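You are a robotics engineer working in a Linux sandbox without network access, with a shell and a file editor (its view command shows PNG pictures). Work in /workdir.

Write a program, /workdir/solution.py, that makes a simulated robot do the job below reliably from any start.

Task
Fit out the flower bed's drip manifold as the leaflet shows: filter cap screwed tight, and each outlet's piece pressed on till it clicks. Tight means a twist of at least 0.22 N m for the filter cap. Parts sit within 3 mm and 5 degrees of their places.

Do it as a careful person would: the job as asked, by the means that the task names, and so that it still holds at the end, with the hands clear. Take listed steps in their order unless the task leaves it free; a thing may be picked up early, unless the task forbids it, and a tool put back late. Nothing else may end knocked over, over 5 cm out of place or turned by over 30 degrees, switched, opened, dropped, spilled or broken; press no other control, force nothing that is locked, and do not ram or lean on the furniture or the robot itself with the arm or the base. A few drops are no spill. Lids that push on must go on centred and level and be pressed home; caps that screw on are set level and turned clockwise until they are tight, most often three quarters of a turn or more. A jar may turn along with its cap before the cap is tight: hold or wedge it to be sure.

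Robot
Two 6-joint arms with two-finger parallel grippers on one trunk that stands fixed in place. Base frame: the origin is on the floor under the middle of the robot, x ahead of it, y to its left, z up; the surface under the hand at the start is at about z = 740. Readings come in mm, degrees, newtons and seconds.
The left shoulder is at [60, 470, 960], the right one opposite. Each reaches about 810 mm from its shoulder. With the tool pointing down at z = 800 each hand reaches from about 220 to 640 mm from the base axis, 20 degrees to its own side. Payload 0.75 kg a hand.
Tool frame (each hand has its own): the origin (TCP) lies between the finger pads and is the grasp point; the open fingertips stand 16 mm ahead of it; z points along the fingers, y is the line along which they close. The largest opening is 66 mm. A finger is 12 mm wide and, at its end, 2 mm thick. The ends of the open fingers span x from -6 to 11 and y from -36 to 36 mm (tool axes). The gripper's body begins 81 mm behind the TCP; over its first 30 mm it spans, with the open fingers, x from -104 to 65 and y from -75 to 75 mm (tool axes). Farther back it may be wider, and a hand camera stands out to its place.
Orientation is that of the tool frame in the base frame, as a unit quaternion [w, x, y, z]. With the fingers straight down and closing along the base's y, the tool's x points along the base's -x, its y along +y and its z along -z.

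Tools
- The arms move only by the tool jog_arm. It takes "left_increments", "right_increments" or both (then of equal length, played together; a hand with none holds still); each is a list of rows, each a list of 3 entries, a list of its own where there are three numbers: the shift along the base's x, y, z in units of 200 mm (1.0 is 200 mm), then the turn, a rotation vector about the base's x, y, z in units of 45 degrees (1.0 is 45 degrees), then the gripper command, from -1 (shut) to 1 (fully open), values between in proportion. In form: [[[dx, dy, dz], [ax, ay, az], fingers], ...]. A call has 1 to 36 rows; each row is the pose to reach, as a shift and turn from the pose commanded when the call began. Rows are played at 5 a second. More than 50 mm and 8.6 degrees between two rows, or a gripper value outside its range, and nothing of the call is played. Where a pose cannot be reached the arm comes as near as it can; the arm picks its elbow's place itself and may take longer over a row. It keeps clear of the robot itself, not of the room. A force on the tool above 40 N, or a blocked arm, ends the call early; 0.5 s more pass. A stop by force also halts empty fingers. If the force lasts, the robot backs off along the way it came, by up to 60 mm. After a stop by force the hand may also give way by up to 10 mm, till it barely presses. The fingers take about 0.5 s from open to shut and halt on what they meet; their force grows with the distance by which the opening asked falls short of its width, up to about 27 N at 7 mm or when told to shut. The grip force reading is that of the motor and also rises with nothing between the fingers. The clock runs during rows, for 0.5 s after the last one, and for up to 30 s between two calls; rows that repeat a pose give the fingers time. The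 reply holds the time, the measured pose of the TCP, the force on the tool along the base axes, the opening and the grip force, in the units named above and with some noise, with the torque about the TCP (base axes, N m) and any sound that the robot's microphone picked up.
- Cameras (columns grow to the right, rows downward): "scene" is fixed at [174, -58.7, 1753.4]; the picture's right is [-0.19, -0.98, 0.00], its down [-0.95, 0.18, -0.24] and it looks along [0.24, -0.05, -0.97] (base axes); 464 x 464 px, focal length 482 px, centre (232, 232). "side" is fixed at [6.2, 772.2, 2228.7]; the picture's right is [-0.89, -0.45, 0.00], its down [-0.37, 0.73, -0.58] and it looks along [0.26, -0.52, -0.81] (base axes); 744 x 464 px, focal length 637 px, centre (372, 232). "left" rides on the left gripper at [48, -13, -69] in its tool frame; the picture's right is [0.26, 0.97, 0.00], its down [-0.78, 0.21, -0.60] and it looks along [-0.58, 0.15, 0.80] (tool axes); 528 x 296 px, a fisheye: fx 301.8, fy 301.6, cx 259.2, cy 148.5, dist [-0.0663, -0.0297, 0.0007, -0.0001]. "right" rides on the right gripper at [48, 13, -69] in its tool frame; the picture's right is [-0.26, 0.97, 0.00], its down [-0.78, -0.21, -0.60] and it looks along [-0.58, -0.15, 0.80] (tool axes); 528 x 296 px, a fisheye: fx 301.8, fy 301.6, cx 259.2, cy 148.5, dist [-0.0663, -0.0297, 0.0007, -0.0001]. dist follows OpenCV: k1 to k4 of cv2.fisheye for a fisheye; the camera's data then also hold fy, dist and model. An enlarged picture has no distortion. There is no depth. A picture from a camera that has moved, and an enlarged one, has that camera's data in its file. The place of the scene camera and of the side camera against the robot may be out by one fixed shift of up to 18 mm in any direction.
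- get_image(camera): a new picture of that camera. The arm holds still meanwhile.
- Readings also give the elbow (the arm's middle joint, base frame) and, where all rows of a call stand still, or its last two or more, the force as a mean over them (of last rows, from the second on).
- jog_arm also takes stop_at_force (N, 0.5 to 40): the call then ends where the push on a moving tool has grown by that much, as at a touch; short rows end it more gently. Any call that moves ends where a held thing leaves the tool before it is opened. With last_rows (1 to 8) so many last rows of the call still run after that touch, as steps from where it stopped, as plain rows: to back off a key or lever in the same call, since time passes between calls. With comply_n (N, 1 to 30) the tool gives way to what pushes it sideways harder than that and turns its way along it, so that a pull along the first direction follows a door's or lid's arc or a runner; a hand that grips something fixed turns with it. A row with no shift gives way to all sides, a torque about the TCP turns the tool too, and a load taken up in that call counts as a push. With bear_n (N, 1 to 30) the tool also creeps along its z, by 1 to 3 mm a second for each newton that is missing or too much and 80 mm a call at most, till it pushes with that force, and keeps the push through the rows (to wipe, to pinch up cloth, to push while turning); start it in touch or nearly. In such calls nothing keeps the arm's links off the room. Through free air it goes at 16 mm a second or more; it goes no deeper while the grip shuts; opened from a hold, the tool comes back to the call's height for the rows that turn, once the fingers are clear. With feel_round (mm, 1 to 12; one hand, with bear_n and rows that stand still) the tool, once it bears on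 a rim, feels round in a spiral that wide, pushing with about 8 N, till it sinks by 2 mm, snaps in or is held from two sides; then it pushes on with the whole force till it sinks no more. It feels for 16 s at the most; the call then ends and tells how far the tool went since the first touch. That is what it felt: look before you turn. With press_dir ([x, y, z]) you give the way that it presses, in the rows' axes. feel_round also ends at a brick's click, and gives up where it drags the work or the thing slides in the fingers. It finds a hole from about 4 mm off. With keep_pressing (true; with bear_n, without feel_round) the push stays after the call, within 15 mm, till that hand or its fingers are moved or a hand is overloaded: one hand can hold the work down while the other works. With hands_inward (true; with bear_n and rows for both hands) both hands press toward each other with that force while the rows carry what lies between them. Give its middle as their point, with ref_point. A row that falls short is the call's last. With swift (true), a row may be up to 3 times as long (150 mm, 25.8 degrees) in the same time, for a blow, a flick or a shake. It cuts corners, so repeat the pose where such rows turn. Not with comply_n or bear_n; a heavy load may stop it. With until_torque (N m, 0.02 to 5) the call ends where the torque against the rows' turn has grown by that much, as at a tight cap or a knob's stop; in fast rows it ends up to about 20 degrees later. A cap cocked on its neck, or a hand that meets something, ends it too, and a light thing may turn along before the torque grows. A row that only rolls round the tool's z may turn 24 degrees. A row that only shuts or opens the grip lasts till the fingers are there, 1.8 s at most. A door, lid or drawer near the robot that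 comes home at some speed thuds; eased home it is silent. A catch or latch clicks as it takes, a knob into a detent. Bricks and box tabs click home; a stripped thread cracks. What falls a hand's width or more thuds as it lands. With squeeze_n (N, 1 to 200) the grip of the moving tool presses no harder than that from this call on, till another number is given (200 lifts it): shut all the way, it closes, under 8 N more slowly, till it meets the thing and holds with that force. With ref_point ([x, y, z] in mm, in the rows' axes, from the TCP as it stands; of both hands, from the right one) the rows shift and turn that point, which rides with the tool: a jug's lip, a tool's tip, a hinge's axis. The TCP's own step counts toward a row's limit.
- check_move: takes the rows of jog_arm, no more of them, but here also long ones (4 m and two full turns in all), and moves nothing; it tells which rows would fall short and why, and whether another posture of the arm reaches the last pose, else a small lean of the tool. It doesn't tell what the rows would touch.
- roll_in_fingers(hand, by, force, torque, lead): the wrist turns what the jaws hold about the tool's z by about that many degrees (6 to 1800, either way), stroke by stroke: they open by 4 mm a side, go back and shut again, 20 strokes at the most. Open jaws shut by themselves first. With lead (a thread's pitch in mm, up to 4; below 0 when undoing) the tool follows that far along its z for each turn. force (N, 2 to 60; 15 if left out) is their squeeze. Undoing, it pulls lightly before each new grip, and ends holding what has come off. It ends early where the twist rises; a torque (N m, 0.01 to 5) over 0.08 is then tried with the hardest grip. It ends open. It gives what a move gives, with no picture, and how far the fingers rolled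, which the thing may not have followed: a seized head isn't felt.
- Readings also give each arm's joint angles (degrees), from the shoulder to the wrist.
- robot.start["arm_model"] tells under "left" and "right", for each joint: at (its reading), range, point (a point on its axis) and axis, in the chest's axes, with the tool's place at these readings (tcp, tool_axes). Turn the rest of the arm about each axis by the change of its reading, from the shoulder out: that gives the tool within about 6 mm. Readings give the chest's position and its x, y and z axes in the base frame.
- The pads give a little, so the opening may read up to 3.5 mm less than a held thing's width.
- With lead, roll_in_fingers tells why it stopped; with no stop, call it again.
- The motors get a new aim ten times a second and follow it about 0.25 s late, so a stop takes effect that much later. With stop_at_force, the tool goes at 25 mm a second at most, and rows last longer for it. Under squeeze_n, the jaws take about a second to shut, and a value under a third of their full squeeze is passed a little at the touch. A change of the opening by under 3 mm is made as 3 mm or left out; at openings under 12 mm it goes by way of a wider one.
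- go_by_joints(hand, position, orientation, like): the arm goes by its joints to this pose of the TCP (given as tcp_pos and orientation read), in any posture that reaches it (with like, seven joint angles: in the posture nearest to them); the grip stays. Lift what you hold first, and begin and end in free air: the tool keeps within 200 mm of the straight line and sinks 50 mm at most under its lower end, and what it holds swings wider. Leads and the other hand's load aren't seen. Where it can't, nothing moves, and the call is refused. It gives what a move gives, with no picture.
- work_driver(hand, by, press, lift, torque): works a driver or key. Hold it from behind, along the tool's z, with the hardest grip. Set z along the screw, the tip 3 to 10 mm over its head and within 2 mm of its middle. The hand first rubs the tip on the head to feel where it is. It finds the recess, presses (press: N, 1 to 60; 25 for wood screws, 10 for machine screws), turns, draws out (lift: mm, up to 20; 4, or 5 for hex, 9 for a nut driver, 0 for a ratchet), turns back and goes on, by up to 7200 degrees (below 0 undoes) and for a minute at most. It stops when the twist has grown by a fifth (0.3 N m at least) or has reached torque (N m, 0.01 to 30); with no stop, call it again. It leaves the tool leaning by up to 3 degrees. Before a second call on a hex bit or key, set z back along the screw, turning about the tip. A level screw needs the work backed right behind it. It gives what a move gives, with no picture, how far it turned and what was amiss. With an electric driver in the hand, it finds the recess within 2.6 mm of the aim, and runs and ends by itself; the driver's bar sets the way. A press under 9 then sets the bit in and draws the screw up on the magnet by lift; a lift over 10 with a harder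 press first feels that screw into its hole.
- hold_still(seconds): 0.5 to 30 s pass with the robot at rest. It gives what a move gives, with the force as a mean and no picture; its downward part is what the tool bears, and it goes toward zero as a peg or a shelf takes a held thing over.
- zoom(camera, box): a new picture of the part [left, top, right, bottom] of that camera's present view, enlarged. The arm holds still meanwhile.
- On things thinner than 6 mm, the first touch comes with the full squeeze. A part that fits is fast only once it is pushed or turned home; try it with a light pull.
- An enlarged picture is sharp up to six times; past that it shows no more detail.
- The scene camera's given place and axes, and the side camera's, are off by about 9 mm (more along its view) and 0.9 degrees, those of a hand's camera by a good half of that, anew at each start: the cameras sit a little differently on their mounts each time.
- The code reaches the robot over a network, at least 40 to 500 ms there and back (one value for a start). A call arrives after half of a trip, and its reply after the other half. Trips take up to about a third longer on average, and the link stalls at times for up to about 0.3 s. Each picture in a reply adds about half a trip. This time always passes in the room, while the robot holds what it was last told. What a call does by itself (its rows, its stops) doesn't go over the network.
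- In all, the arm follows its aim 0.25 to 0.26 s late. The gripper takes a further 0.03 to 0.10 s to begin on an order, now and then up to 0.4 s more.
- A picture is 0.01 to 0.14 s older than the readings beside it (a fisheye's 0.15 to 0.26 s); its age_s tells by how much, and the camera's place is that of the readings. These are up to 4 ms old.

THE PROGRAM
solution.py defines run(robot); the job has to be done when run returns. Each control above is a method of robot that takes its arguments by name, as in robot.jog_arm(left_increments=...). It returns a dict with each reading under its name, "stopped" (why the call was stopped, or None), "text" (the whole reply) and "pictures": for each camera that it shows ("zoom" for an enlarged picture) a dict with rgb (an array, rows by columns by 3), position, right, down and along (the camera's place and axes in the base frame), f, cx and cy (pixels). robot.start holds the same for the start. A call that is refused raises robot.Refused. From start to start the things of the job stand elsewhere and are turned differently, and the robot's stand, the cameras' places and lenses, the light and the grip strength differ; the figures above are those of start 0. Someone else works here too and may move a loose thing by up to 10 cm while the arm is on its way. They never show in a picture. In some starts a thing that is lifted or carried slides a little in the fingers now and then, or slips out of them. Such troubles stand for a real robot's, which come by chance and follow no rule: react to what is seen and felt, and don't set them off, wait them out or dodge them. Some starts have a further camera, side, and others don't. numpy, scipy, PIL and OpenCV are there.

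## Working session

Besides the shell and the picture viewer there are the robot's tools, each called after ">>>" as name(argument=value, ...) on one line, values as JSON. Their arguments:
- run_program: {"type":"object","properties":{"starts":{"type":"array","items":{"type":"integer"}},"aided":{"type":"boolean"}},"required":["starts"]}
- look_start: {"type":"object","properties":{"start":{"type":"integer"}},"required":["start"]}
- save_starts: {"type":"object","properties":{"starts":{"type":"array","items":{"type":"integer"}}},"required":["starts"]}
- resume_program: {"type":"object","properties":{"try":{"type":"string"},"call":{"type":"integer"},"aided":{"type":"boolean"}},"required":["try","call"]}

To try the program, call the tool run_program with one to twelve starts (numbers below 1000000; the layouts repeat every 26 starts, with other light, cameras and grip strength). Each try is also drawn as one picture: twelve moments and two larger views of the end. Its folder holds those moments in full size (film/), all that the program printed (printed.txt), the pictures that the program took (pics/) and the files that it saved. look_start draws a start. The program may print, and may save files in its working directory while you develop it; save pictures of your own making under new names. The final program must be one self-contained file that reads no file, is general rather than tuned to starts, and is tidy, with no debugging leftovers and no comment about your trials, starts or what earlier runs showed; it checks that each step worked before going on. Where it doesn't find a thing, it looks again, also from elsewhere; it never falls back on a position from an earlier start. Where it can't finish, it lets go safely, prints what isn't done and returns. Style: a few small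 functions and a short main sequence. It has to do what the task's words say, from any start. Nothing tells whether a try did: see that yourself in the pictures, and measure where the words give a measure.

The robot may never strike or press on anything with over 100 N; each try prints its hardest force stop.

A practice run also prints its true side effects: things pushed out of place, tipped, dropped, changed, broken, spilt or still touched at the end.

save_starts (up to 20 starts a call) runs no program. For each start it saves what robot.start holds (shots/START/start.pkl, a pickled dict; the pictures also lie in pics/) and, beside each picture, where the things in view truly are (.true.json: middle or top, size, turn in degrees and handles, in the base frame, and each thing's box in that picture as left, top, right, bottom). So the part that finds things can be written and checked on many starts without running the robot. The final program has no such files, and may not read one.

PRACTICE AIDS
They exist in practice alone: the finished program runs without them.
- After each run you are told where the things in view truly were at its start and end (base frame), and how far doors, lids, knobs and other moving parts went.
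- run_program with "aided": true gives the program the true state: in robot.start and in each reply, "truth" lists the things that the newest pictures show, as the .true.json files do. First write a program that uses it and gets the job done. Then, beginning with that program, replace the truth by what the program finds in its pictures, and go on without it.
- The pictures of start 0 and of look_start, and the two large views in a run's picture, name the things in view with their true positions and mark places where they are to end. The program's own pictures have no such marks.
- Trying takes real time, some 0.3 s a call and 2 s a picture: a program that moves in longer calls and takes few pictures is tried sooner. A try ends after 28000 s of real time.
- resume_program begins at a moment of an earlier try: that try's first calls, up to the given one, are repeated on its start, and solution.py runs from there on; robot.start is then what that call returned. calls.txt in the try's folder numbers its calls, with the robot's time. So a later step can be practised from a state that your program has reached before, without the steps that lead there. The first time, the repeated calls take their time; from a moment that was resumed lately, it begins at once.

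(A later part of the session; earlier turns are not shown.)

```bash
cd /workdir && cat src/60_arm.py src/70_bench.py
```

```text
# ---------------------------------------------------------------- moving an arm
OPEN = 66.0
FRICTION = np.array([0.17, 1.2, 0.46, 0.1, 0.2, 0.16])
SMALLEST_STEP = np.array([0.05, 0.12, 0.08, 0.1, 0.1, 0.2])
STIFFNESS = np.array([3.5, 3.5, 3.5, 1.75, 1.75, 1.75])
PACE = (30, 48, 75), (5, 10, 48)    # mm a row by elbow angle: a stretched arm has to go slowly
PAD = np.array([2.5, 0, 11])
WIDE_BOX = [70, 0, 458, 170]


class Setback(Exception):
    """A step did not work as meant; it may be tried again."""


def sag(joints):
    """How far the arm's weight drags each joint beyond its order."""
    upper, fore, roll, pitch = np.sin(np.radians([joints[..., 1] + 11.3, joints[..., 1] + joints[..., 2],
                                                  joints[..., 3], joints[..., 4]]))
    return np.stack(np.broadcast_arrays(0, 1.43 * upper + 0.36 * fore, 0.43 * fore, -0.6 * fore * roll * pitch, 0, 0), -1)


class Arm:
    """One arm. Its joints stick, so each order leads its goal by a learned bias and friction band."""

    def __init__(self, robot, side):
        self.robot, self.side, self.lens = robot, side, robot.start["pictures"][side]
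        self.chain = Chain(robot.start["arm_model"][side], robot.start["chest position"])
        self.offsets, self.tool = np.zeros(6), frame()
        self.bias, self.band, self.opening, self.clicked = np.zeros(6), FRICTION, OPEN, False
        self.note(robot.start)
        self.order, self.lost, self.wood = self.reading, True, wood_colour(self.lens["rgb"])
        self.given_mount = inv(self.reading) @ View(self.lens, self.wood).pose
        self.mount = Fit(self.given_mount)
        self.rest, self.load = np.array([-50.0, -25, 122, 0, 83, 0]), None

    def note(self, reply):
        self.reply, self.width = reply, reply[self.side + "_width"]
        self.clicked |= any(sound in reply["text"].partition("heard")[2] for sound in ("snap", "click"))
        quaternion = np.roll(reply[self.side + "_orientation"], -1)
        self.locate(frame(Rotation.from_quat(quaternion).as_matrix(), reply[self.side + "_tcp_pos"]))
        DBG_NOTE(self, reply)

    def locate(self, reading):
        self.reading, self.joints = reading, self.chain.angles(reading)
        if np.isnan(self.joints).any():
            self.joints = np.delete(self.reply[self.side + "_joint angles"], 2)

    @property
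    def parked(self):
        return abs(self.joints - self.rest).max() < 6

    @property
    def held(self):
        """The held part in the base frame; `load` has it in the tool's frame."""
        return Part(self.load.kind, self.pose() @ self.load.pose)

    def pose(self, joints=None):
        """Where the tool truly is at these (or the present) joint readings."""
        return self.chain.pose((self.joints if joints is None else joints) + self.offsets) @ self.tool

    def angles(self, pose):
        return self.chain.angles(pose @ inv(self.tool)) - self.offsets

    def leeway(self, joints):
        """Degrees left to the joint limits, a straight elbow or a straight wrist; below 0 if none."""
        low = np.maximum(self.chain.limits[0], [-100, -55, 24, -135, 10, -180])
        high = np.minimum(self.chain.limits[1] - 0.5, [180, 180, 180, 135, 180, 180])
        return np.nan_to_num(np.minimum(joints - low, high - joints) * (1, 2.5, 1, 1, 1, 1), nan=-99).min(-1)

    def jog(self, poses, **options):
        rows = [[((p[:3, 3] - self.order[:3, 3]) / 200).round(9).tolist(),
                 (turn_of(p[:3, :3] @ self.order[:3, :3].T) / 45).round(9).tolist(),
                 float(2 * self.opening / OPEN - 1)] for p in poses]
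        self.note(self.robot.jog_arm(**{self.side + "_increments": rows}, **options))
        stopped = self.reply["stopped"] or ("cannot reach" if "out of reach" in self.reply["text"] else "")
        self.order, self.lost = (self.reading, True) if stopped else (poses[-1], self.lost)
        if "left the tool" in stopped:
            self.load = None
        return stopped

    def ordered(self, joints):
        return self.chain.pose(np.clip(joints, *(self.chain.limits + [[0.3], [-0.3]])))

    def play(self, orders, **options):
        """Sends joint orders as tool rows of allowed size. Returns why they were stopped, if they were."""
        if self.lost:
            self.regain()
        poses, stopped = [self.order], ""
        for joints in orders:
            poses.extend(straight(poses[-1], self.ordered(joints), np.interp(joints[2], *PACE), 8.3))
        for first in range(1, len(poses), 36):
            stopped = stopped or self.jog(poses[first:first + 36], **options)
        return stopped

    def neutral(self, joints):
        """The order under which the joints rest at these angles without straining either way."""
        return joints - sag(joints) + self.bias

    def follow(self, path, free=True):
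        """Moves along joint goals and rests there. In free air it learns from how far it missed."""
        steps = np.diff(np.vstack([self.joints, path]), axis=0)
        pull = np.sign(steps) * (abs(steps) * len(path) > SMALLEST_STEP)
        orders = self.neutral(path) + pull * self.band
        stopped = self.play([*orders, *[orders[-1]] * 4, self.neutral(path[-1])])
        miss = np.clip(path[-1] - self.joints, -0.5, 0.5) * abs(pull[-1]) * free
        DBG_FOLLOW(self, path, pull, miss)
        if stopped:
            raise Setback("the %s arm %s" % (self.side, stopped))
        self.bias = np.clip(self.bias + 0.25 * miss, -1, 1)
        self.band = np.clip(self.band + 0.15 * miss * pull[-1], 0.4 * FRICTION, 2 * FRICTION)

    def line(self, start, goal, step):
        return self.angles(straight(start, goal, step, step / 4))

    def glide(self, goal, step, free=True):
        """Moves the tool straight to a pose."""
        path = self.line(self.pose(), goal, step)
        if self.leeway(path).min() < -7:
            raise Setback("the %s arm cannot reach" % self.side)
        self.follow(path, free)

    def touch(self, goal, step=3):
        """Glides to a pose on the way to which the tool may meet something."""
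        self.glide(goal, step, free=False)

    def settle(self, goal, within=0.7, point=PAD):
        """Glides to a pose and corrects until the given point of the tool is there."""
        for attempt in range(6):
            if norm(apply(self.pose() - goal, point) * (1, 1, 0.4)) < within + 0.08 * attempt:
                break
            self.glide(goal, 6)

    def grip(self, opening):
        """Works the fingers while the arm keeps still, with no strain on its joints."""
        self.play([self.neutral(self.joints)])
        self.opening = min(opening, OPEN)
        self.jog([self.order] * (20 if 0 < opening < self.width else 5))

    def lean(self, joints, force):
        """How far beyond their neutral order the joints must go to push straight down with a force.
        Only the shoulder is driven past its friction, so the tool does not wander."""
        heights = self.pose(joints + 0.01 * np.eye(7, 6))[:, 2] @ np.r_[PAD, 1]
        torques = force * (heights[6] - heights[:6]) / np.radians(10)
        return torques / STIFFNESS + self.band * np.eye(6)[1]

    def press(self, joints, low, high):
        forces = [*np.arange(low, high, 1.5), high, high, high]
        return self.play([self.neutral(joints) + self.lean(joints, force) for force in forces])

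    def twist(self, poses, **options):
        """Turns what is gripped through these poses, bearing on it rather than lifting it."""
        path = self.angles(poses)
        steps = np.diff(path, axis=0)
        pull = np.where(abs(steps) > 0.03, np.sign(steps), np.eye(6)[1])
        orders = self.neutral(path[1:]) + pull * self.band
        stopped = self.play([*orders, orders[-1]], **options)
        if stopped and "torque" not in stopped:
            raise Setback("the %s arm %s" % (self.side, stopped))

    def regain(self):
        """Makes the commanded pose known again, which it is not after a stop, by ordering it outright."""
        target = self.ordered(self.neutral(self.joints))
        with suppress(self.robot.Refused):
            self.note(self.robot.go_by_joints(
                hand=self.side, position=target[:3, 3].tolist(), like=self.reply[self.side + "_joint angles"],
                orientation=np.roll(Rotation.from_matrix(target[:3, :3]).as_quat(), 1).tolist()))
            self.order, self.lost = (self.reading, True) if self.reply["stopped"] else (target, False)
        DBG("regain", self.side, self.lost)

    def look(self, at=None, size=30, fingers=True):
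        """A wide picture from the hand's camera, or a close one of what lies within `size` of a point."""
        camera, window = self.pose() @ self.mount.pose, WIDE_BOX
        if at is not None:
            x, y, z = apply(inv(camera), at)
            flat = (np.array([[x, y]]) + [[-size], [size]]) / max(z, 30)
            angle = np.arctan(norm(flat, axis=1, keepdims=True))
            angle *= np.polyval([*self.lens["dist"][::-1], 1], angle ** 2)
            low, high = unit(flat) * angle * self.lens["f"] + (self.lens["cx"], self.lens["cy"])
            limit = np.array(self.lens["rgb"].shape[1::-1])
            low = np.clip(low, 0, limit - 20)
            window = [int(v) for v in (*low, *np.clip(high, low + 20, limit))]
        view = View(self.robot.zoom(camera=self.side, box=window)["pictures"]["zoom"], self.wood)
        self.locate(view.pose @ inv(self.given_mount))
        view.pose = self.pose() @ self.mount.pose
        for finger in both_fingers(FINGER_TIP, self.width) + both_fingers(
                np.vstack([FINGER_TIP[1::2], FINGER_ROOT]), self.width) if fingers else []:
            view.cover(apply(self.pose(), finger))
        return view

    def find_camera(self):
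        """Finds where the camera truly sits on the hand, from the outline of the open fingers."""
        left, right = (block("dark", tip, 0.5) for tip in both_fingers(FINGER_TIP, self.width))
        tips = Shape(np.vstack([left.edges, right.edges]))
        tips.edges = tips.edges[tips.edges[:, 2] > -15.5]
        view = self.look(apply(self.pose(), 8 * Z), 70, fingers=False)
        seen = max((fit(view, tips, shift(view.pose[:3, 2] * depth) @ self.pose(), (3.5, 3.5, 6, 0.3, 0.3, 0.3), view.pose)
                    for depth in (0, -7, 7)), key=lambda f: f.count)
        DBG("mount", self.side, seen.share, (inv(seen.pose) @ view.pose)[:3, 3])
        if seen.share > max(self.mount.share, 0.5):
            self.mount = Fit(inv(seen.pose) @ view.pose, seen.share)

    def route(self, goal, obstacles):
        """The lowest joint path to a pose that rises, crosses clear of everything and comes down."""
        start, options = self.pose(), []
        points = np.vstack([HAND_POINTS, *both_fingers(FINGER_POINTS, self.width)] + ([self.load.hull] if self.load else []))
        for detour, height in product((0, 1), (0, 800, 840, 880, 930, 990)):
            ends = []
            for pose in (start, goal):
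                rise = max(height - pose[2, 3], 0)
                inward = unit((self.chain.shoulder - pose[:3, 3]) * (1, 1, 0))
                ends.append(shift(rise * (Z + 0.3 * inward)) @ pose)
            up, down = self.line(start, ends[0], 25), self.line(goal, ends[1], 25)[::-1]
            stops = [up[-1], *[np.r_[q[0], -15, 108, 0, 87, 0] for q in (up[-1], down[0])] * detour, down[0]]
            if np.isnan(np.vstack([up, down, self.angles(goal)])).any() or self.leeway(np.vstack([up, down])).min() < -3:
                continue
            across = [np.linspace(a, b, int(norm((b - a) * (1.6, 1.3, 1, 0.8, 1, 0.8)) / 6) + 2)[1:-1]
                      for a, b in zip(stops, stops[1:])]
            path = np.vstack([self.joints, up, *across, down, self.angles(goal)])
            poses = self.pose(path)
            clear = room(poses, points, obstacles)
            need = np.minimum(*(clear[i] - 4 + 0.2 * norm(poses[:, :3, 3] - poses[i, :3, 3], axis=1) for i in (0, -1)))
            spare = (clear - np.minimum(need, 25)).min()
            path = path[1:][norm(np.diff(path, axis=0), axis=1) > 1e-6]
            if spare >= 0:
                return path
            options.append((spare, clear.min() > min(clear[0], clear[-1], 8) - 2, path))
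        options = [option for option in options if option[1]]
        if not options:
            raise Setback("no clear way for the %s arm" % self.side)
        return max(options, key=lambda option: option[0])[2]

    def travel(self, goal, obstacles):
        path = self.route(goal, obstacles)
        if len(path):
            self.follow(path)


# ---------------------------------------------------------------- finding the things
@dataclass(eq=False)
class Part:
    kind: Kind
    pose: np.ndarray
    fast: bool = False      # it is right home on its seat
    missed: int = 0         # how often it was looked for there in vain

    @property
    def middle(self):
        return apply(self.pose, Z * self.kind.length / 2)

    @property
    def stands(self):
        return abs(self.pose[2, 2]) > 0.7

    @property
    def floor(self):
        return self.middle[2] - (self.kind.length / 2 if self.stands else self.kind.width / 2)

    @property
    def reversed(self):
        return self.pose @ spin(180 * X, Z * self.kind.length / 2)

    @property
    def hull(self):
        rim = about(Z, np.arange(0, 360, 30)) @ X * self.kind.radius
        return apply(self.pose, np.vstack([rim, rim + Z * self.kind.length]))

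    def facing(self, tool, always=False):
        """The same pose; if the part stands, turned about its own axis so that its y is the tool's."""
        y = self.pose[:3, :3].T @ tool[:3, 1]
        return self.pose @ spin((heading(y) - 90) * Z * (always or self.stands))

    def obstacles(self, base=frame()):
        return [Obstacle(base @ self.pose @ shift(Z * (p[0, 1] + p[-1, 1]) / 2), (p[:, 0].max(), np.ptp(p[:, 1]) / 2))
                for p, _, _ in self.kind.shape.solids]


def resting(kind, place, tilt, yaw=0, floor=TABLE):
    """The pose of a part that stands (tilt 0 or 180) or lies (90) with its middle over a place."""
    height = (kind.radius + kind.width / 2) / 2 if tilt == 90 else kind.length / 2
    slope = np.degrees((kind.radius - kind.width / 2) / kind.length) * (tilt == 90)
    rotation = turn(yaw * Z) @ turn((tilt - slope) * Y)
    return frame(rotation, (place[0], place[1], floor + height)) @ shift(-Z * kind.length / 2)


def on_table(pose):
    return frame(turn(heading(pose[:3, 0]) * Z), (*pose[:2, 3], TABLE))


def best_match(view, patches, yaws):
    """The pose on the table at which flat patches (map, plane, x range, y range) match their maps best."""
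    found, cell, count = [], 3.0, 400
    lens = np.array([[view.focal, 0, view.centre[0]], [0, view.focal, view.centre[1]], [0, 0, 1]])
    for yaw in yaws:
        corner = frame(turn(yaw * Z), (520, 0, TABLE)) @ shift(-(X + Y) * cell * count / 2)
        score = 0
        for image, height, xs, ys in patches:
< truncated lines 299-301 >
... | cv2.WARP_INVERSE_MAP, borderValue=0.3)
            score = score + cv2.blur(flat, (int(np.ptp(xs) / cell) | 1, int(np.ptp(ys) / cell) | 1)) / len(patches)
        row, column = np.unravel_index(score.argmax(), score.shape)
        found.append((score.max(), corner @ shift((column * cell, row * cell, 0))))
    return max(found, key=lambda match: match[0])[1]


def tone_map(view, tone):
    return view.tones[TONES.index(tone)]


def find_manifold(view):
    dark = tone_map(view, "dark")
    pale = tone_map(view, "grey") * (1 - dark)
    patches = [(dark, 45, (-80, 145), (-9, 9)), (dark, 60, (-126, -90), (-18, 18)),
               (pale, 22, (-70, 160), (34, 52)), (pale, 22, (-70, 160), (-52, -34)),
               (tone_map(view, "label") / 2, 22, (-68, 148), (-52, -34)), (tone_map(view, "brass"), 45, (-160, -138), (-6, 6)),
               *[(view.timber, 10, (-150, 150), (side * 64, side * 76)) for side in (-1, 1)],
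               *[(view.timber / 2, 10, (side * 174, side * 186), (-50, 50)) for side in (-1, 1)]]
    pose = best_match(view, patches, range(0, 360, 4))
    return fit(view, MANIFOLD, pose, (6, 5, 8, 0.3, 0.3, 1.5))


def find_leaflet(view):
    paper = tone_map(view, "white")
    patches = [(paper, 6, (2, 10), ys) for ys in ((-208, -190), (-190, 0), (0, 190), (190, 208))]
    patches += [(view.timber, 0, (-12, -3), ys) for ys in ((-210, 0), (0, 210))]
    patches += [(view.timber, 6, (2, 10), (side * 214, side * 232)) for side in (-1, 1)]
    patches += [(paper, 100, (20, 70), (-190, 190))]
    pose = best_match(view, patches, range(-50, 51, 2))
    return fit(view, block("white", LEAFLET_SHEET, 5), pose, (5, 6, 5, 0.3, 0.7, 1.5))


def blobs(view, tone, least, most):
    """The middle pixels of the free patches of a tone whose area on the table (mm2) is in this range."""
    mask = (tone_map(view, tone) > 0.5) & (view.free > 0)
    _, _, stats, middles = cv2.connectedComponentsWithStats(mask.astype(np.uint8))
    areas = stats[1:, 4] * (apply(inv(view.pose), view.ground(middles[1:], TABLE + 20))[:, 2] / view.focal) ** 2
    return middles[1:][(least < areas) & (areas < most)]


def gapes(view, part):
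    """Whether a standing part shows its dark, open end on top."""
    top = part.middle + Z * part.kind.length / 2
    rim = top + about(Z, np.arange(0, 360, 30)) @ X * 0.8 * part.kind.radius
    shades = sample(view.rgb, view.project(np.vstack([top, rim]))[None])[0].sum(1)
    return shades[0] < 0.75 * np.median(shades[1:])


def recognise(view, kinds, near, floor=TABLE):
    """The part, of these like-coloured kinds, whose outline best explains the colour near a place."""
    pixels = np.argwhere((tone_map(view, kinds[0].tone) > 0.5) & (view.free > 0))[:, ::-1]
    pixels = pixels[norm(view.ground(pixels, near[2]) - near, axis=1) < max(max(k.length, 2 * k.radius) for k in kinds)]
    if len(pixels) < 20:
        return None
    centres = [view.project(near), np.percentile(pixels, (2, 98), axis=0).mean(0)]
    centres = centres[:1 + (norm(np.subtract(*view.ground(centres, near[2]))) > 3)]
    found = []
    for kind, centre in product(kinds, centres):
        lies = [(90, yaw) for yaw in range(0, 180 if kind is SCREEN else 360, 30)] * (kind is not RING)
        for tilt, yaw in [(0, 0)] + [(180, 0)] * (kind not in (RING, SCREEN)) + lies:
            middle = view.ground(centre, Part(kind, resting(kind, near, tilt, 0, floor)).middle[2])
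            result = fit(view, kind.shape, resting(kind, middle, tilt, yaw, floor),
                         (2.5, 2.5, 1, 0, 0, 10 * (tilt == 90)), shift(middle))
            part = Part(kind, result.pose)
            if tilt == 90 or kind not in (CAP, STOPPER) or gapes(view, part) == (tilt == 180):
                found.append((result.share, part))
    found.sort(key=lambda f: -f[0])
    DBG("recognise", near, [(round(s, 2), p.kind.name, p.pose[:3, 2].round(1)) for s, p in found[:1]])
    return found[0][1] if found[0][0] > 0.55 else None


class Bench:
    """What is known of the things on the table, and the fixed cameras that watch them."""

    def __init__(self, robot):
        self.robot, self.arms = robot, [Arm(robot, "left"), Arm(robot, "right")]
        fixed = {name: p for name, p in robot.start["pictures"].items() if name in ("scene", "side")}
        self.woods = {name: wood_colour(picture["rgb"]) for name, picture in fixed.items()}
        self.cameras = {name: View(fixed[name], self.woods[name]) for name in sorted(fixed)}
        self.manifold = self.leaflet = None
        self.loose, self.fitted, self.calibrated = [], [], False

    @property
    def clicked(self):
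        return any(arm.clicked for arm in self.arms)

    def listen(self):
        for arm in self.arms:
            arm.clicked = False

    def shape(self, but=None):
        return sum((part.kind.shape.at(part.pose) for part in self.fitted if part is not but), MANIFOLD)

    def floor(self, place):
        return TABLE + 22 * (abs(apply(inv(self.manifold), place)[:2]) < (165, 55)).all()

    def obstacles(self, but=None):
        m = self.manifold
        fixed = [] if m is None else [
            Obstacle(shift(TABLE * Z), (185, 700, 103)),
            Obstacle(m @ shift(11 * Z), (165, 55, 11)), Obstacle(m @ frame(turn(90 * Y), (-8, 0, 40)), (14, 160)),
            Obstacle(m @ shift((FILTER_X, 0, 41)), (24, 19)), Obstacle(m @ shift((FILTER_X, 0, 71)), (17, 11)),
            *[Obstacle(m @ shift((x, 0, 55)), half) for x in OUTLET_X for half in ((9, 5), (4, 14))],
            Obstacle(self.leaflet @ LEAFLET_FACE @ shift((141, 0, -40)), (151, 219, 46))]
        return sum([part.obstacles() for part in self.loose if part is not but]
                   + [part.obstacles(m) for part in self.fitted if part is not but], fixed)

    def park(self, but=None):
        for arm in self.arms:
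            if arm is not but and not arm.parked:
                arm.travel(arm.pose(arm.rest), self.obstacles())

    def send(self, arm, goal):
        self.park(but=arm)
        arm.travel(goal, self.obstacles())

    def look(self, camera, at=None, size=50):
        """A picture from a fixed camera: all of it, or enlarged to what lies within `size` of a point."""
        whole = self.cameras[camera]
        if at is None:
            return View(self.robot.get_image(camera=camera)["pictures"][camera], self.woods[camera], whole.pose)
        half = size * whole.focal / apply(inv(whole.pose), at)[2]
        middle = np.clip(whole.project(at), half, whole.size - half)
        window = [int(v) for v in (*np.maximum(middle - half, 0), *np.minimum(middle + half, whole.size))]
        return View(self.robot.zoom(camera=camera, box=window)["pictures"]["zoom"], self.woods[camera], whole.pose)

    def find_furniture(self):
        """Finds the manifold and the leaflet, with the next camera where one fails."""
        manifold = leaflet = Fit(None)
        for camera in 2 * list(self.cameras):
            view = self.look(camera)
            if manifold.share < 0.5:
                rough, doubt = find_manifold(view).pose, (3, 3, 8, 0.5, 0.5, 1)
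                if self.calibrated:
                    rough, doubt = on_table(rough), (4, 4, 0.5, 0, 0, 1)
                manifold = fit(self.look(camera, rough[:3, 3] + 30 * Z, 190), self.shape(), rough, doubt)
            if leaflet.share < 0.35:
                leaflet = find_leaflet(view)
            DBG("furniture", camera, manifold.share, manifold.pose[:3, 3], heading(manifold.pose[:3, 0]), leaflet.share, leaflet.pose[:3, 3], heading(leaflet.pose[:3, 0]))
            if manifold.share >= 0.5 and leaflet.share >= 0.35:
                self.manifold, self.leaflet = on_table(manifold.pose), on_table(leaflet.pose)
                return
        raise Setback("the manifold or its leaflet is not to be seen")

    def viewpoints(self, arm, count):
        """Safe poses, as unlike as may be, from which the hand's camera faces the manifold."""
        poses = []
        for far, x, aside, tilt in product((130, 230), (0, -80, 80), (0, -35, 35, -70, 70), (0, -25, 25)):
            target = apply(self.manifold, (x, 0, 50))
            rotation = turn((heading(target - arm.chain.shoulder) + aside) * Z) @ turn((180 - tilt) * Y)
            poses.append(frame(rotation, target + rotation @ (0.42, 0, -0.9) * far))
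        poses = np.array(poses)
        poses = poses[(arm.leeway(arm.angles(poses)) > 12) & (arm.angles(poses)[:, 2] > 45) & (poses[:, 2, 3] > TABLE + 125)
                      & (hand_room(poses, OPEN, self.obstacles()) > 45)]
        joints, chosen = arm.angles(poses) * (2, 2, 1, 0.7, 0.7, 0.4), [0]
        while len(chosen) < min(count, len(poses)):
            chosen.append(norm(joints[:, None] - joints[chosen], axis=2).min(1).argmax())
        return poses[chosen]

    def adjust(self, sightings, rough):
        """Solves for the joint offsets, the tool errors and the manifold's pose that explain the sightings."""
        doubt = np.r_[np.tile([1.5, 0.5, 0.7, 4, 2, 4, 1, 0.7, 1, 0.4, 0.4, 0.4], 2), 20, 20, 1]

        def misses(values):
            x = values * doubt
            self.manifold = rough @ frame(turn(x[26] * Z), (x[24], x[25], 0))
            for arm, own in zip(self.arms, (x[:12], x[12:24])):
                arm.offsets, arm.tool = own[:6], frame(turn(own[9:]), own[6:9])
            errors = [inv(self.manifold) @ arm.pose(joints) @ arm.mount.pose @ seen for arm, joints, seen in sightings]
            errors = np.array([np.r_[e[:3, 3] / 0.7, turn_of(e[:3, :3]) / 0.2] for e in errors]).ravel()
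            return np.r_[errors / (1 + (errors / 3) ** 2) ** 0.25, values]

        return misses(least_squares(misses, np.zeros(27)).x)

    def calibrate(self):
        """Learns each arm's true geometry, and the fixed cameras' true poses, by looking at the manifold."""
        sightings, rough = [], self.manifold
        for arm in self.arms:
            seen = 0
            for pose in self.viewpoints(arm, 10):
                arm.travel(pose, self.obstacles())
                if arm.mount.share < 0.9:
                    arm.find_camera()
                view, pivot = arm.look(), shift(arm.pose()[:3, 3])
                result = fit(view, MANIFOLD, self.manifold, (6, 6, 4, 1.5, 1.5, 1.5) if seen else (14, 14, 8, 3, 3, 4), pivot)
                result = fit(view, MANIFOLD, result.pose, (3, 3, 3, 1, 1, 1), pivot)
                DBG("sighting", arm.side, result.share, result.count, arm.joints)
                if result.share > 0.55 and result.count > 150:
                    sightings.append((arm, arm.joints, inv(view.pose) @ result.pose))
                    misses = self.adjust(sightings, rough)
                    seen += 1
                if seen == 6:
                    break
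            self.park()
            if seen < 3 or not arm.mount.share:
                raise Setback("the %s hand's camera does not make out the manifold" % arm.side)
        DBG("calibrated", self.manifold[:3, 3], heading(self.manifold[:3, 0]), [a.offsets for a in self.arms], [a.tool[:3, 3] for a in self.arms], misses[:-27].reshape(-1, 6).std(0))
        DBG_SAVE("sightings", [(a.side, q, a.mount.pose @ s) for a, q, s in sightings])
        for camera, whole in self.cameras.items():
            result = fit(self.look(camera, self.manifold[:3, 3] + 30 * Z, 210), MANIFOLD, self.manifold,
                         (8, 8, 12, 0.6, 0.6, 0.6), whole.pose)
            DBG("camera", camera, result.share)
            if result.share > 0.5:
                whole.pose = self.manifold @ inv(result.pose) @ whole.pose
        self.calibrated = True

    def survey(self, look, kinds=KINDS):
        """Adds the loose parts of these kinds that a camera shows."""
        view = look()
        for body in [apply(self.leaflet, LEAFLET_SHEET)] + [apply(self.manifold, part.hull) for part in self.fitted]:
            view.cover(body, 2)
        for tone in dict.fromkeys(kind.tone for kind in sorted(kinds, key=lambda k: k.tone in ("grey", "white"))):
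            if tone in ("grey", "white"):
                view.cover(apply(self.manifold, SLAB), 2)
            least, most = {"grey": (700, 4500), "white": (100, 750)}.get(tone, (50, 1800))
            for pixel in blobs(view, tone, least, most):
                place = view.ground(pixel, self.floor(view.ground(pixel, TABLE + 33)) + 14)
                known = any(norm(view.ground(pixel, p.middle[2]) - p.middle) < max(p.kind.length / 2, p.kind.radius) + 4
                            for p in self.loose)
                if 170 < place[0] < 860 and abs(place[1]) < 760 and not known:
                    alike = [kind for kind in KINDS if kind.tone == tone]
                    self.loose += filter(None, [recognise(look(place, 60), alike, place, place[2] - 14)])

    def take_stock(self):
        """Finds the manifold, the leaflet and the loose parts, with both arms out of the way."""
        self.park()
        self.find_furniture()
        if not self.calibrated:
            DBG_LEAFLET(self)
            self.calibrate()
        self.loose = []
        self.survey(partial(self.look, "scene"))

    def lookouts(self):
        """Ways to look over the table: each fixed camera, then each hand's camera from several places."""
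        self.park()
        yield from (partial(self.look, camera) for camera in self.cameras)
        for arm, waist, joints in product(self.arms, (-10, 20, 50), ([-5, 95, 0, 70, 0], [20, 62, 0, 55, 0])):
            pose = arm.pose(np.r_[waist, joints])
            if hand_room(pose[None], OPEN, self.obstacles())[0] > 40:
                arm.opening = OPEN
                self.send(arm, pose)
                yield arm.look

    def find(self, kind):
        """A loose part of this kind; where none is known, it is looked for from everywhere."""
        lookouts = self.lookouts()
        while not any(part.kind is kind for part in self.loose):
            look = next(lookouts, None)
            if look is None:
                raise Setback("no %s is to be seen" % kind.name)
            self.survey(look, [kind])
        return next(part for part in self.loose if part.kind is kind)

    def see_seat(self, arm, seat):
        """The seat's pose as this hand's camera shows it; follows the manifold if that has shifted."""
        spot = (self.manifold @ seat.pose)[:3, 3]
        view = arm.look(spot, 90)
        view.cover(arm.held.hull if arm.load else apply(self.manifold, seat.hull))
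        seen = fit_twice(view, self.shape(but=seat), self.manifold, (1.5, 1.5, 1.2, 0.4, 0.4, 0.4),
                         (6, 6, 1, 0.2, 0.2, 2), shift(spot))
        DBG_IMG("seat", seen)
        DBG("seat", seen.share, seen.count, DIFF(self.manifold, seen.pose, shift(spot)))
        if seen.share < 0.35:
            raise Setback("the manifold is not where it was")
        found = (seen.pose @ seat.pose)[:3, 3]
        if norm((found - spot)[:2]) > 2:
            self.manifold = on_table(seen.pose)
        return frame(self.manifold[:3, :3], found)
```

```bash
cd /workdir && cat src/10_geom.py src/20_shapes.py src/30_things.py src/40_view.py
```

```text
"""Fits out the drip manifold: screen, sealing ring, filter cap, then the six outlets."""
from contextlib import suppress
from dataclasses import dataclass, field
from functools import partial
from itertools import product

import cv2
import numpy as np
from scipy import ndimage
from scipy.optimize import least_squares
from scipy.spatial.transform import Rotation

# ---------------------------------------------------------------- geometry (mm, degrees)
X, Y, Z = np.eye(3)
TABLE = 740.0
norm, inv = np.linalg.norm, np.linalg.inv


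def unit(v):
    return v / np.maximum(norm(v, axis=-1, keepdims=True), 1e-9)


def turn(vector):
    return Rotation.from_rotvec(vector, degrees=True).as_matrix()


def turn_of(matrix):
    return Rotation.from_matrix(matrix).as_rotvec(degrees=True)


def frame(rotation=np.eye(3), origin=(0, 0, 0)):
    pose = np.eye(4)
    pose[:3, :3], pose[:3, 3] = rotation, origin
    return pose


def shift(vector):
    return frame(origin=vector)


def spin(vector, about=np.zeros(3)):
    return shift(about) @ frame(turn(vector)) @ shift(-about)


def apply(pose, points):
    return np.asarray(points, float) @ pose[:3, :3].T + pose[:3, 3]


def heading(v):
    return np.degrees(np.arctan2(v[1], v[0]))


def swing(a, b):
    """The shortest turn that takes direction a to direction b."""
    axis = np.cross(a, b)
    return unit(axis) * np.degrees(np.arctan2(norm(axis), a @ b))


def raised(pose, height):
    return shift(height * Z) @ pose


def straight(start, goal, step, angle):
    """Evenly spaced poses after start up to goal, no farther apart than this step and angle."""
    way, twist = goal[:3, 3] - start[:3, 3], turn_of(goal[:3, :3] @ start[:3, :3].T)
    count = int(max(norm(way) / step, norm(twist) / angle)) + 1
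    return np.array([frame(turn(twist * k) @ start[:3, :3], start[:3, 3] + way * k)
                     for k in np.arange(1, count + 1) / count])


# ---------------------------------------------------------------- shapes of the things
TONES = ("dark", "brass", "grey", "label", "white", "red", "green", "blue", "orange", "warm", "any")


@dataclass
class Shape:
    """Edge samples (point, tangent, both face normals, tone) and the solids that may hide them."""
    edges: np.ndarray
    solids: list = field(default_factory=list)

    def __add__(self, other):
        return Shape(np.vstack([self.edges, other.edges]), self.solids + other.solids)

    def at(self, pose):
        edges = self.edges.copy()
        edges[:, :12] = (edges[:, :12].reshape(-1, 4, 3) @ pose[:3, :3].T).reshape(-1, 12)
        edges[:, :3] += pose[:3, 3]
        return Shape(edges, [(profile, bore, pose @ own) for profile, bore, own in self.solids])

    def among(self, other):
        return Shape(self.edges, self.solids + other.solids)

    def hides(self, points, eye):
        rays = points[:, None] + unit(eye - points)[:, None] * np.geomspace(1, 130, 36)[:, None]
        hidden = np.zeros(len(points), bool)
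        for profile, bore, pose in self.solids:
            x, y, z = np.moveaxis(apply(inv(pose), rays), -1, 0)
            radius = np.interp(z, profile[:, 1], profile[:, 0], left=0, right=0)
            hidden |= ((np.hypot(x, y) < radius - 0.15) & (np.hypot(x, y) >= 1.01 * bore)).any(1)
        return hidden

    def outline(self, eye):
        """The silhouette seen from eye: points, outward normals and the tone inside."""
        sight = eye - self.edges[:, :3]
        e = self.edges[(sight * self.edges[:, 6:9]).sum(1) * (sight * self.edges[:, 9:12]).sum(1) < 0]
        e = e[~self.hides(e[:, :3], eye)]
        out = unit(np.cross(e[:, 3:6], eye - e[:, :3]))
        out *= np.sign((out * (e[:, 6:9] + e[:, 9:12])).sum(1, keepdims=True))
        return e[:, :3], out, e[:, 12].astype(int)


def edge_rows(tone, *vectors):
    rows = np.concatenate(np.broadcast_arrays(*vectors), -1).reshape(-1, 12)
    return np.c_[rows, np.full(len(rows), TONES.index(tone))]


def lathe(tone, profile, step=1.0, bore=0):
    """A solid of revolution about z; the profile lists (radius, height) from the bottom up."""
    profile = np.array(profile, float)
    closed = np.vstack([[0, profile[0, 1]], profile, [0, profile[-1, 1]]])
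    faces = unit(np.diff(closed, axis=0))[:, ::-1] * [1, -1]

    def around(rz, angles):
        return np.c_[rz[0] * np.cos(angles), rz[0] * np.sin(angles), np.full(len(angles), rz[1])]

    rows = []
    rims = [((bore, profile[0, 1]), (-1, 0), (0, -1)), ((bore, profile[-1, 1]), (0, 1), (-1, 0))]
    for corner, below, above in [*zip(profile, faces, faces[1:]), *rims]:
        if below[0] * above[1] - below[1] * above[0] > 0:
            a = np.linspace(0, 2 * np.pi, int(2 * np.pi * corner[0] / step), endpoint=False)
            rows.append(edge_rows(tone, around(corner, a), around((1, 0), a + np.pi / 2),
                                  around(below, a), around(above, a)))
    a, half = np.radians(np.arange(0, 360, 6)), np.radians(3)
    for low, high, face in zip(profile, profile[1:], faces[1:]):
        count = int(norm(high - low) / step + 0.7) * (high[1] > low[1])
        rows += [edge_rows(tone, around(low + (high - low) * (i + 0.5) / count, a), around(high - low, a),
                           around(face, a - half), around(face, a + half)) for i in range(count)]
    return Shape(np.vstack(rows), [(profile, bore, frame())])


def box(xs, ys, zs):
    return np.array(list(product(xs, ys, zs)), float)


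def block(tone, corners, step):
    """A six-sided solid from its eight corners, ordered as box() gives them."""
    rows, middle = [], corners.mean(0)
    for axis, i, j in product(range(3), (0, 1), (0, 1)):
        c = np.moveaxis(corners.reshape(2, 2, 2, 3), axis, 0)
        (start, end), normals = c[:, i, j], []
        for side in (c[0, 1 - i, j], c[0, i, 1 - j]):
            normal = unit(np.cross(end - start, side - start))
            normals.append(normal * np.sign(normal @ (start - middle)))
        count = int(norm(end - start) / step + 0.7)
        places = (np.arange(count)[:, None] + 0.5) / max(count, 1)
        rows.append(edge_rows(tone, start + places * (end - start), end - start, *normals))
    return Shape(np.vstack(rows))


@dataclass(eq=False)
class Kind:
    """A sort of part. Its z runs from the open end to the top."""
    name: str
    tone: str
    shape: Shape
    radius: float
    length: float
    waist: float                        # the height at which it is gripped
    width: float                        # its width there
    face: float                         # the height of the face that the fingertips press on
    slants: tuple = (60, 70, 52, 80)    # the fingers' angles to its axis, the best first
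    seat: float = 60                    # the height of its open end over the table when it is set on
    entry: float = 9                    # how far above that it first meets the manifold
    stages: tuple = (1.2,)              # the heights over the seat by which it is lowered
    shut: float = 0                     # the opening that is asked for to hold it
    span: float = 0                     # the opening with which it is pressed


def dripper(tone, edges):
    body = lathe(edges, [(8.97, 0), (8.97, 10.5), (10.95, 12.1), (10.95, 21.1), (9.47, 23.1)], 0.5)
    nozzle = lathe("dark", [(2.95, 23.1), (2.95, 28.1), (1.95, 30.1)], 0.5)
    return Kind(tone + " dripper", tone, body + nozzle, 11, 30, 17, 22, 23, span=12)


def screen_shape():
    ends = lathe("blue", [(10, 0), (11, 1), (11, 7)], 0.6) + lathe("blue", [(11, 55), (11, 61), (10, 62)], 0.6)
    return Shape(ends.edges, ends.solids + lathe("blue", [(10.8, 7), (10.8, 55)], 20).solids)


UPRIGHT = (0, 15, 28, 36, 44, 52, 60)
RED_DRIPPER, GREEN_DRIPPER = dripper("red", "warm"), dripper("green", "green")
SPRAYER = Kind("sprayer", "blue", lathe("blue", [(8.97, 0), (8.97, 22.1), (3.7, 28.1)], 0.5)
               + lathe("dark", [(2.95, 28.1), (2.95, 40)])
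               + lathe("blue", [(2.95, 40), (10.9, 45.1), (10.9, 47.1)], 0.5), 11, 47, 17, 18, 47)
BUBBLER = Kind("bubbler", "orange", lathe("warm", [(8.97, 0), (8.97, 10.4), (12.35, 16), (12.35, 29.8), (8.2, 34)], 0.5),
               12.3, 34, 22, 24.5, 34)
STOPPER = Kind("stopper", "white", lathe("any", [(9, 0), (9, 16), (7.5, 18)], 0.5), 9, 18, 12, 18, 18, UPRIGHT)
SCREEN = Kind("filter screen", "blue", screen_shape(), 11, 62, 53, 22, 62, UPRIGHT, 40, 42, (32, 1))
RING = Kind("sealing ring", "red", lathe("warm", [(24.1, 0), (24.1, 7.8)], bore=18), 24, 8, 4.5, 48, 8,
            UPRIGHT[:5], 60, 44, (26, 22.5), shut=41, span=39)
CAP = Kind("filter cap", "grey", lathe("any", [(23.35, 0), (23.35, 42.3), (19.5, 45)]), 23.5, 45, 35, 47, 45,
           UPRIGHT, 68, 36, (17, 8.5))
OUTLET_PIECES = (RED_DRIPPER, SPRAYER, GREEN_DRIPPER, BUBBLER, RED_DRIPPER, STOPPER)
KINDS = (SCREEN, RING, CAP, RED_DRIPPER, SPRAYER, GREEN_DRIPPER, BUBBLER, STOPPER)

# The manifold's frame lies under the middle of its slab, with x from the filter to outlet 6.
FILTER_X = -108
OUTLET_X = -50 + 36 * np.arange(6)
SLAB = box((-164.5, 164.5), (-54.5, 54.5), (0.5, 21.5))
OUTLET = lathe("dark", [(8.9, 46), (8.9, 60)], 2) + lathe("brass", [(3.5, 60), (3.5, 66.9), (2.35, 68.9)], 0.7)
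MANIFOLD = sum((OUTLET.at(shift(x * X)) for x in OUTLET_X),
               block("grey", SLAB, 4) + block("label", box((-70, 150), (-55, -31), (22, 22.1)), 3)
               + lathe("dark", [(12.7, 0), (12.7, 233), (10.7, 236)], 3).at(frame(turn(90 * Y), (-84, 0, 40.2)))
               + lathe("dark", [(23.9, 22), (23.9, 60), (17, 60), (17, 80.5), (15.5, 82)], 1.5).at(shift(FILTER_X * X)))

# The leaflet's frame lies at the middle of its lower edge, with x pointing away from the robot.
LEAFLET_FACE = frame(turn(-62 * Y))
LEAFLET_SHEET = apply(LEAFLET_FACE, box((0, 282), (-211, 211), (-2, 0)))


# ---------------------------------------------------------------- fitting shapes to pictures
def ramp(value, zero, one):
    return np.clip((value - zero) / (one - zero), 0, 1)


def wood_colour(rgb):
    """The table's log colour in a picture: the camera's reference for cast and brightness."""
    colour = np.log(cv2.GaussianBlur(rgb.astype(np.float32), (0, 0), 1) + 8)
    rg, gb = colour[..., 0] - colour[..., 1], colour[..., 1] - colour[..., 2]
    return np.median(colour[(rg > 0.03) & (rg < 0.4) & (gb > 0.18) & (gb < 0.6) & (colour[..., 1] > 4.1)], 0)


class View:
    """A picture, its camera, and how much each pixel looks like each tone."""

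    def __init__(self, picture, wood, pose=None):
        axes = np.c_[picture["right"], picture["down"], picture["along"]]
        self.pose = frame(turn(turn_of(axes)), picture["position"]) if pose is None else pose
        self.focal, self.centre = picture["f"], np.array([picture["cx"], picture["cy"]]) - 0.5
        self.rgb = cv2.GaussianBlur(picture["rgb"].astype(np.float32), (0, 0), 0.7)
        self.size = np.array(self.rgb.shape[1::-1])
        self.free = np.ones(self.rgb.shape[:2], np.uint8)
        r, g, b = np.moveaxis(np.log(self.rgb + 8) - wood, -1, 0)
        grey = ramp(b - r, 0.08, 0.4) * ramp(b - r, 1.0, 0.75) * ramp(g - r, 0.55, 0.35)
        self.timber = (ramp(np.hypot(r - g, g - b), 0.25, 0.12) * ramp(g, -1.0, -0.7)).astype(np.float32)
        self.tones = np.stack([
            ramp(np.maximum(r + 0.15, g), -0.15, -0.95),
            ramp(g - b, 0.1, 0.6) * ramp(r - g, -0.3, -0.1),
            grey * ramp(g, -1.1, -0.8),
            grey * ramp(g, -0.3, 0.45) * 2,
            grey * ramp(g, -0.35, 0.2),
            ramp(r - g, 0.12, 0.5) * ramp(r - 2 * g + b, 0.05, 0.35),
            ramp(g - r, 0.25, 0.65) * ramp(g - b, -0.2, 0.0),
            ramp(b - r, 0.65, 1.15) * ramp(b - g, 0.35, 0.5),
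            ramp(r - b, 0.2, 0.7) * ramp(r - g, 0.1, 0.25) * ramp(g - b, 0.05, 0.25),
            ramp(r - g, 0.03, 0.33),
        ]).astype(np.float32)

    def project(self, points):
        local = apply(inv(self.pose), points)
        return self.centre + self.focal * local[..., :2] / np.maximum(local[..., 2:], 1)

    def ground(self, pixels, height):
        """Where the lines of sight through pixels meet a level plane."""
        flat = (np.asarray(pixels, float) - self.centre) / self.focal
        rays = flat @ self.pose[:3, :2].T + self.pose[:3, 2]
        return self.pose[:3, 3] + rays * (height - self.pose[2, 3]) / np.minimum(rays[..., 2:], -1e-3)

    def shows(self, pixels):
        u, v = np.clip(pixels, 0, self.size - 1).astype(int).T
        return ((pixels > 3) & (pixels < self.size - 4)).all(-1) & (self.free[v, u] > 0)

    def cover(self, points, margin=3):
        """Leaves out what lies behind the convex body with these corners."""
        hull = cv2.convexHull(np.clip(self.project(points), -9000, 9000).astype(np.int32))
        cv2.fillConvexPoly(self.free, hull, 0)
        cv2.polylines(self.free, [hull], True, 0, 2 * margin)


def sample(image, pixels):
    return cv2.remap(image, pixels.astype(np.float32), None, cv2.INTER_LINEAR, borderMode=cv2.BORDER_REPLICATE)


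def edge_strength(view, pixels, normals, tones, offsets, rim):
    """Along each normal, how clearly the picture steps out of the wanted tone (offsets 0.5 px apart).
    A step counts for less if the tone shows only `rim` pixels inside it, as at a glossy edge."""
    line = pixels[:, None] + normals[:, None] * offsets[:, None]
    aside = normals[:, None, ::-1] * [1.2, -1.2]
    rgb = sum(sample(view.rgb, line + k * aside) for k in (-1, 0, 1)) / 3
    step = np.r_[1, 1, 1, 1, 0, 0, 0, -1, -1, -1, -1] / 4
    contrast = 1.5 * norm(ndimage.correlate1d(np.log(rgb + 8), step, 1, mode="nearest"), axis=-1)
    drop, deep = contrast.copy(), contrast.copy()
    for t in set(tones) - {TONES.index("any")}:
        own = tones == t
        tone, inside = (sample(view.tones[t], line[own] - depth * normals[own, None]) for depth in (0, rim))
        drop[own] = ndimage.correlate1d(tone, step, mode="nearest")
        deep[own] = np.minimum(deep[own], inside + ndimage.correlate1d(tone, np.minimum(step, 0), mode="nearest"))
    slope = norm(np.gradient(rgb, axis=1), axis=-1)
    crest = slope / np.maximum(ndimage.maximum_filter1d(slope, 13), 2.5)
    return np.maximum(ramp(drop, 0.08, 0.3), 0.8 * ramp(deep, 0.12, 0.35)) * crest ** 2


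def nudged(pivot, change):
    return pivot @ frame(turn(change[3:]), change[:3]) @ inv(pivot)


def edge_terms(view, shape, pose, pivot, spread, reach):
    """Edge strengths across the visible outline, and how far each point moves per unit of spread."""
    points, out, tones = shape.outline(apply(inv(pose), view.pose[:3, 3]))
    points, out = apply(pose, points), out @ pose[:3, :3].T
    seen = view.shows(view.project(points))
    if seen.sum() < 12:
        return None
    points, out, tones = points[seen], out[seen], tones[seen]
    pixels = view.project(points)
    tangents = unit(view.project(points + 0.1 * np.cross(out, unit(points - view.pose[:3, 3]))) - pixels)
    normals = tangents[:, ::-1] * [1, -1]
    normals *= np.sign((normals * (view.project(points + 0.1 * out) - pixels)).sum(1, keepdims=True))
    moves = np.stack([((view.project(apply(nudged(pivot, d), points)) - pixels) * normals).sum(1) * 100
                      for d in np.diag(spread) / 100], 1)
    reach = np.ceil(np.clip(reach * np.percentile(norm(moves, axis=1), 80), 7, 110))
    offsets = np.arange(-reach, reach + 0.1, 0.5)
    rim = 2 * view.focal / norm(points - view.pose[:3, 3], axis=1).mean()
    return edge_strength(view, pixels, normals, tones, offsets, rim), offsets, moves, pixels, tones


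def search_step(strength, offsets, moves, width):
    """The change that lays most of the outline on edges, by an ever finer random search."""
    random, rows = np.random.default_rng(0), np.arange(0, len(moves), len(moves) // 220 + 1)
    scale, kept = np.median(norm(moves, axis=1)), np.zeros((1, 6))
    for count, keep in ((2500, 40), (1600, 20), (1200, 10), (800, 5), (500, 1)):
        blur = max(0.16 * width * scale, 0.7) * 2
        soft = ndimage.gaussian_filter1d(ndimage.maximum_filter1d(strength[rows], int(2 * blur) | 1), blur * 0.7)
        tries = np.vstack([kept, np.resize(kept, (count, 6)) + random.normal(0, width, (count, 6))])
        index = np.clip((tries @ moves[rows].T - offsets[0]) * 2 + 0.5, 0, len(offsets) - 1).astype(int)
        score = soft[np.arange(len(rows)), index].mean(1) - 0.002 * (tries ** 2).sum(1)
        kept, width = tries[np.argsort(-score)[:keep]], width * 0.5
    return kept[0]


def polish_step(strength, offsets, moves, total):
    """The least-squares change towards the nearest edges, and how well each point is then borne out."""
    change = np.zeros(6)
    for width in (3.0, 2.0, 1.5, 1.2, 1.2):
        near = strength * np.exp(-0.5 * ((offsets - (moves @ change)[:, None]) / width) ** 2)
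        peak = strength ** 2 * (abs(offsets - offsets[near.argmax(1)][:, None]) < 1.6) + 1e-9
        found = (peak * offsets).sum(1) / peak.sum(1)
        weight = near.max(1) / (1 + ((found - moves @ change) / (0.6 * width)) ** 2) / 4
        change = np.linalg.solve(moves.T * weight @ moves + np.eye(6), moves.T @ (weight * found) - total)
    return change, near.max(1)


@dataclass
class Fit:
    pose: np.ndarray
    share: float = 0.0
    count: float = 0.0


def fit(view, shape, guess, spread, pivot=None):
    """Fits a shape's outline. Spread is the doubt in shift and turn along the pivot's axes."""
    pivot, spread, total = guess if pivot is None else pivot, np.array(spread, float), np.zeros(6)
    for width in (1.0, 0.3, 0, 0):
        move = nudged(pivot, total * spread)
        terms = edge_terms(view, shape, move @ guess, move @ pivot, spread, 3 * width)
        if terms is None:
            return Fit(guess)
        if width:
            total += search_step(*terms[:3], width)
        else:
            change, support = polish_step(*terms[:3], total)
            total += change
    result = Fit(nudged(pivot, total * spread) @ guess, support.mean(), support.sum())
    DBG_FIT(view, shape, guess, result, terms, support, total * spread)
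    return result
```

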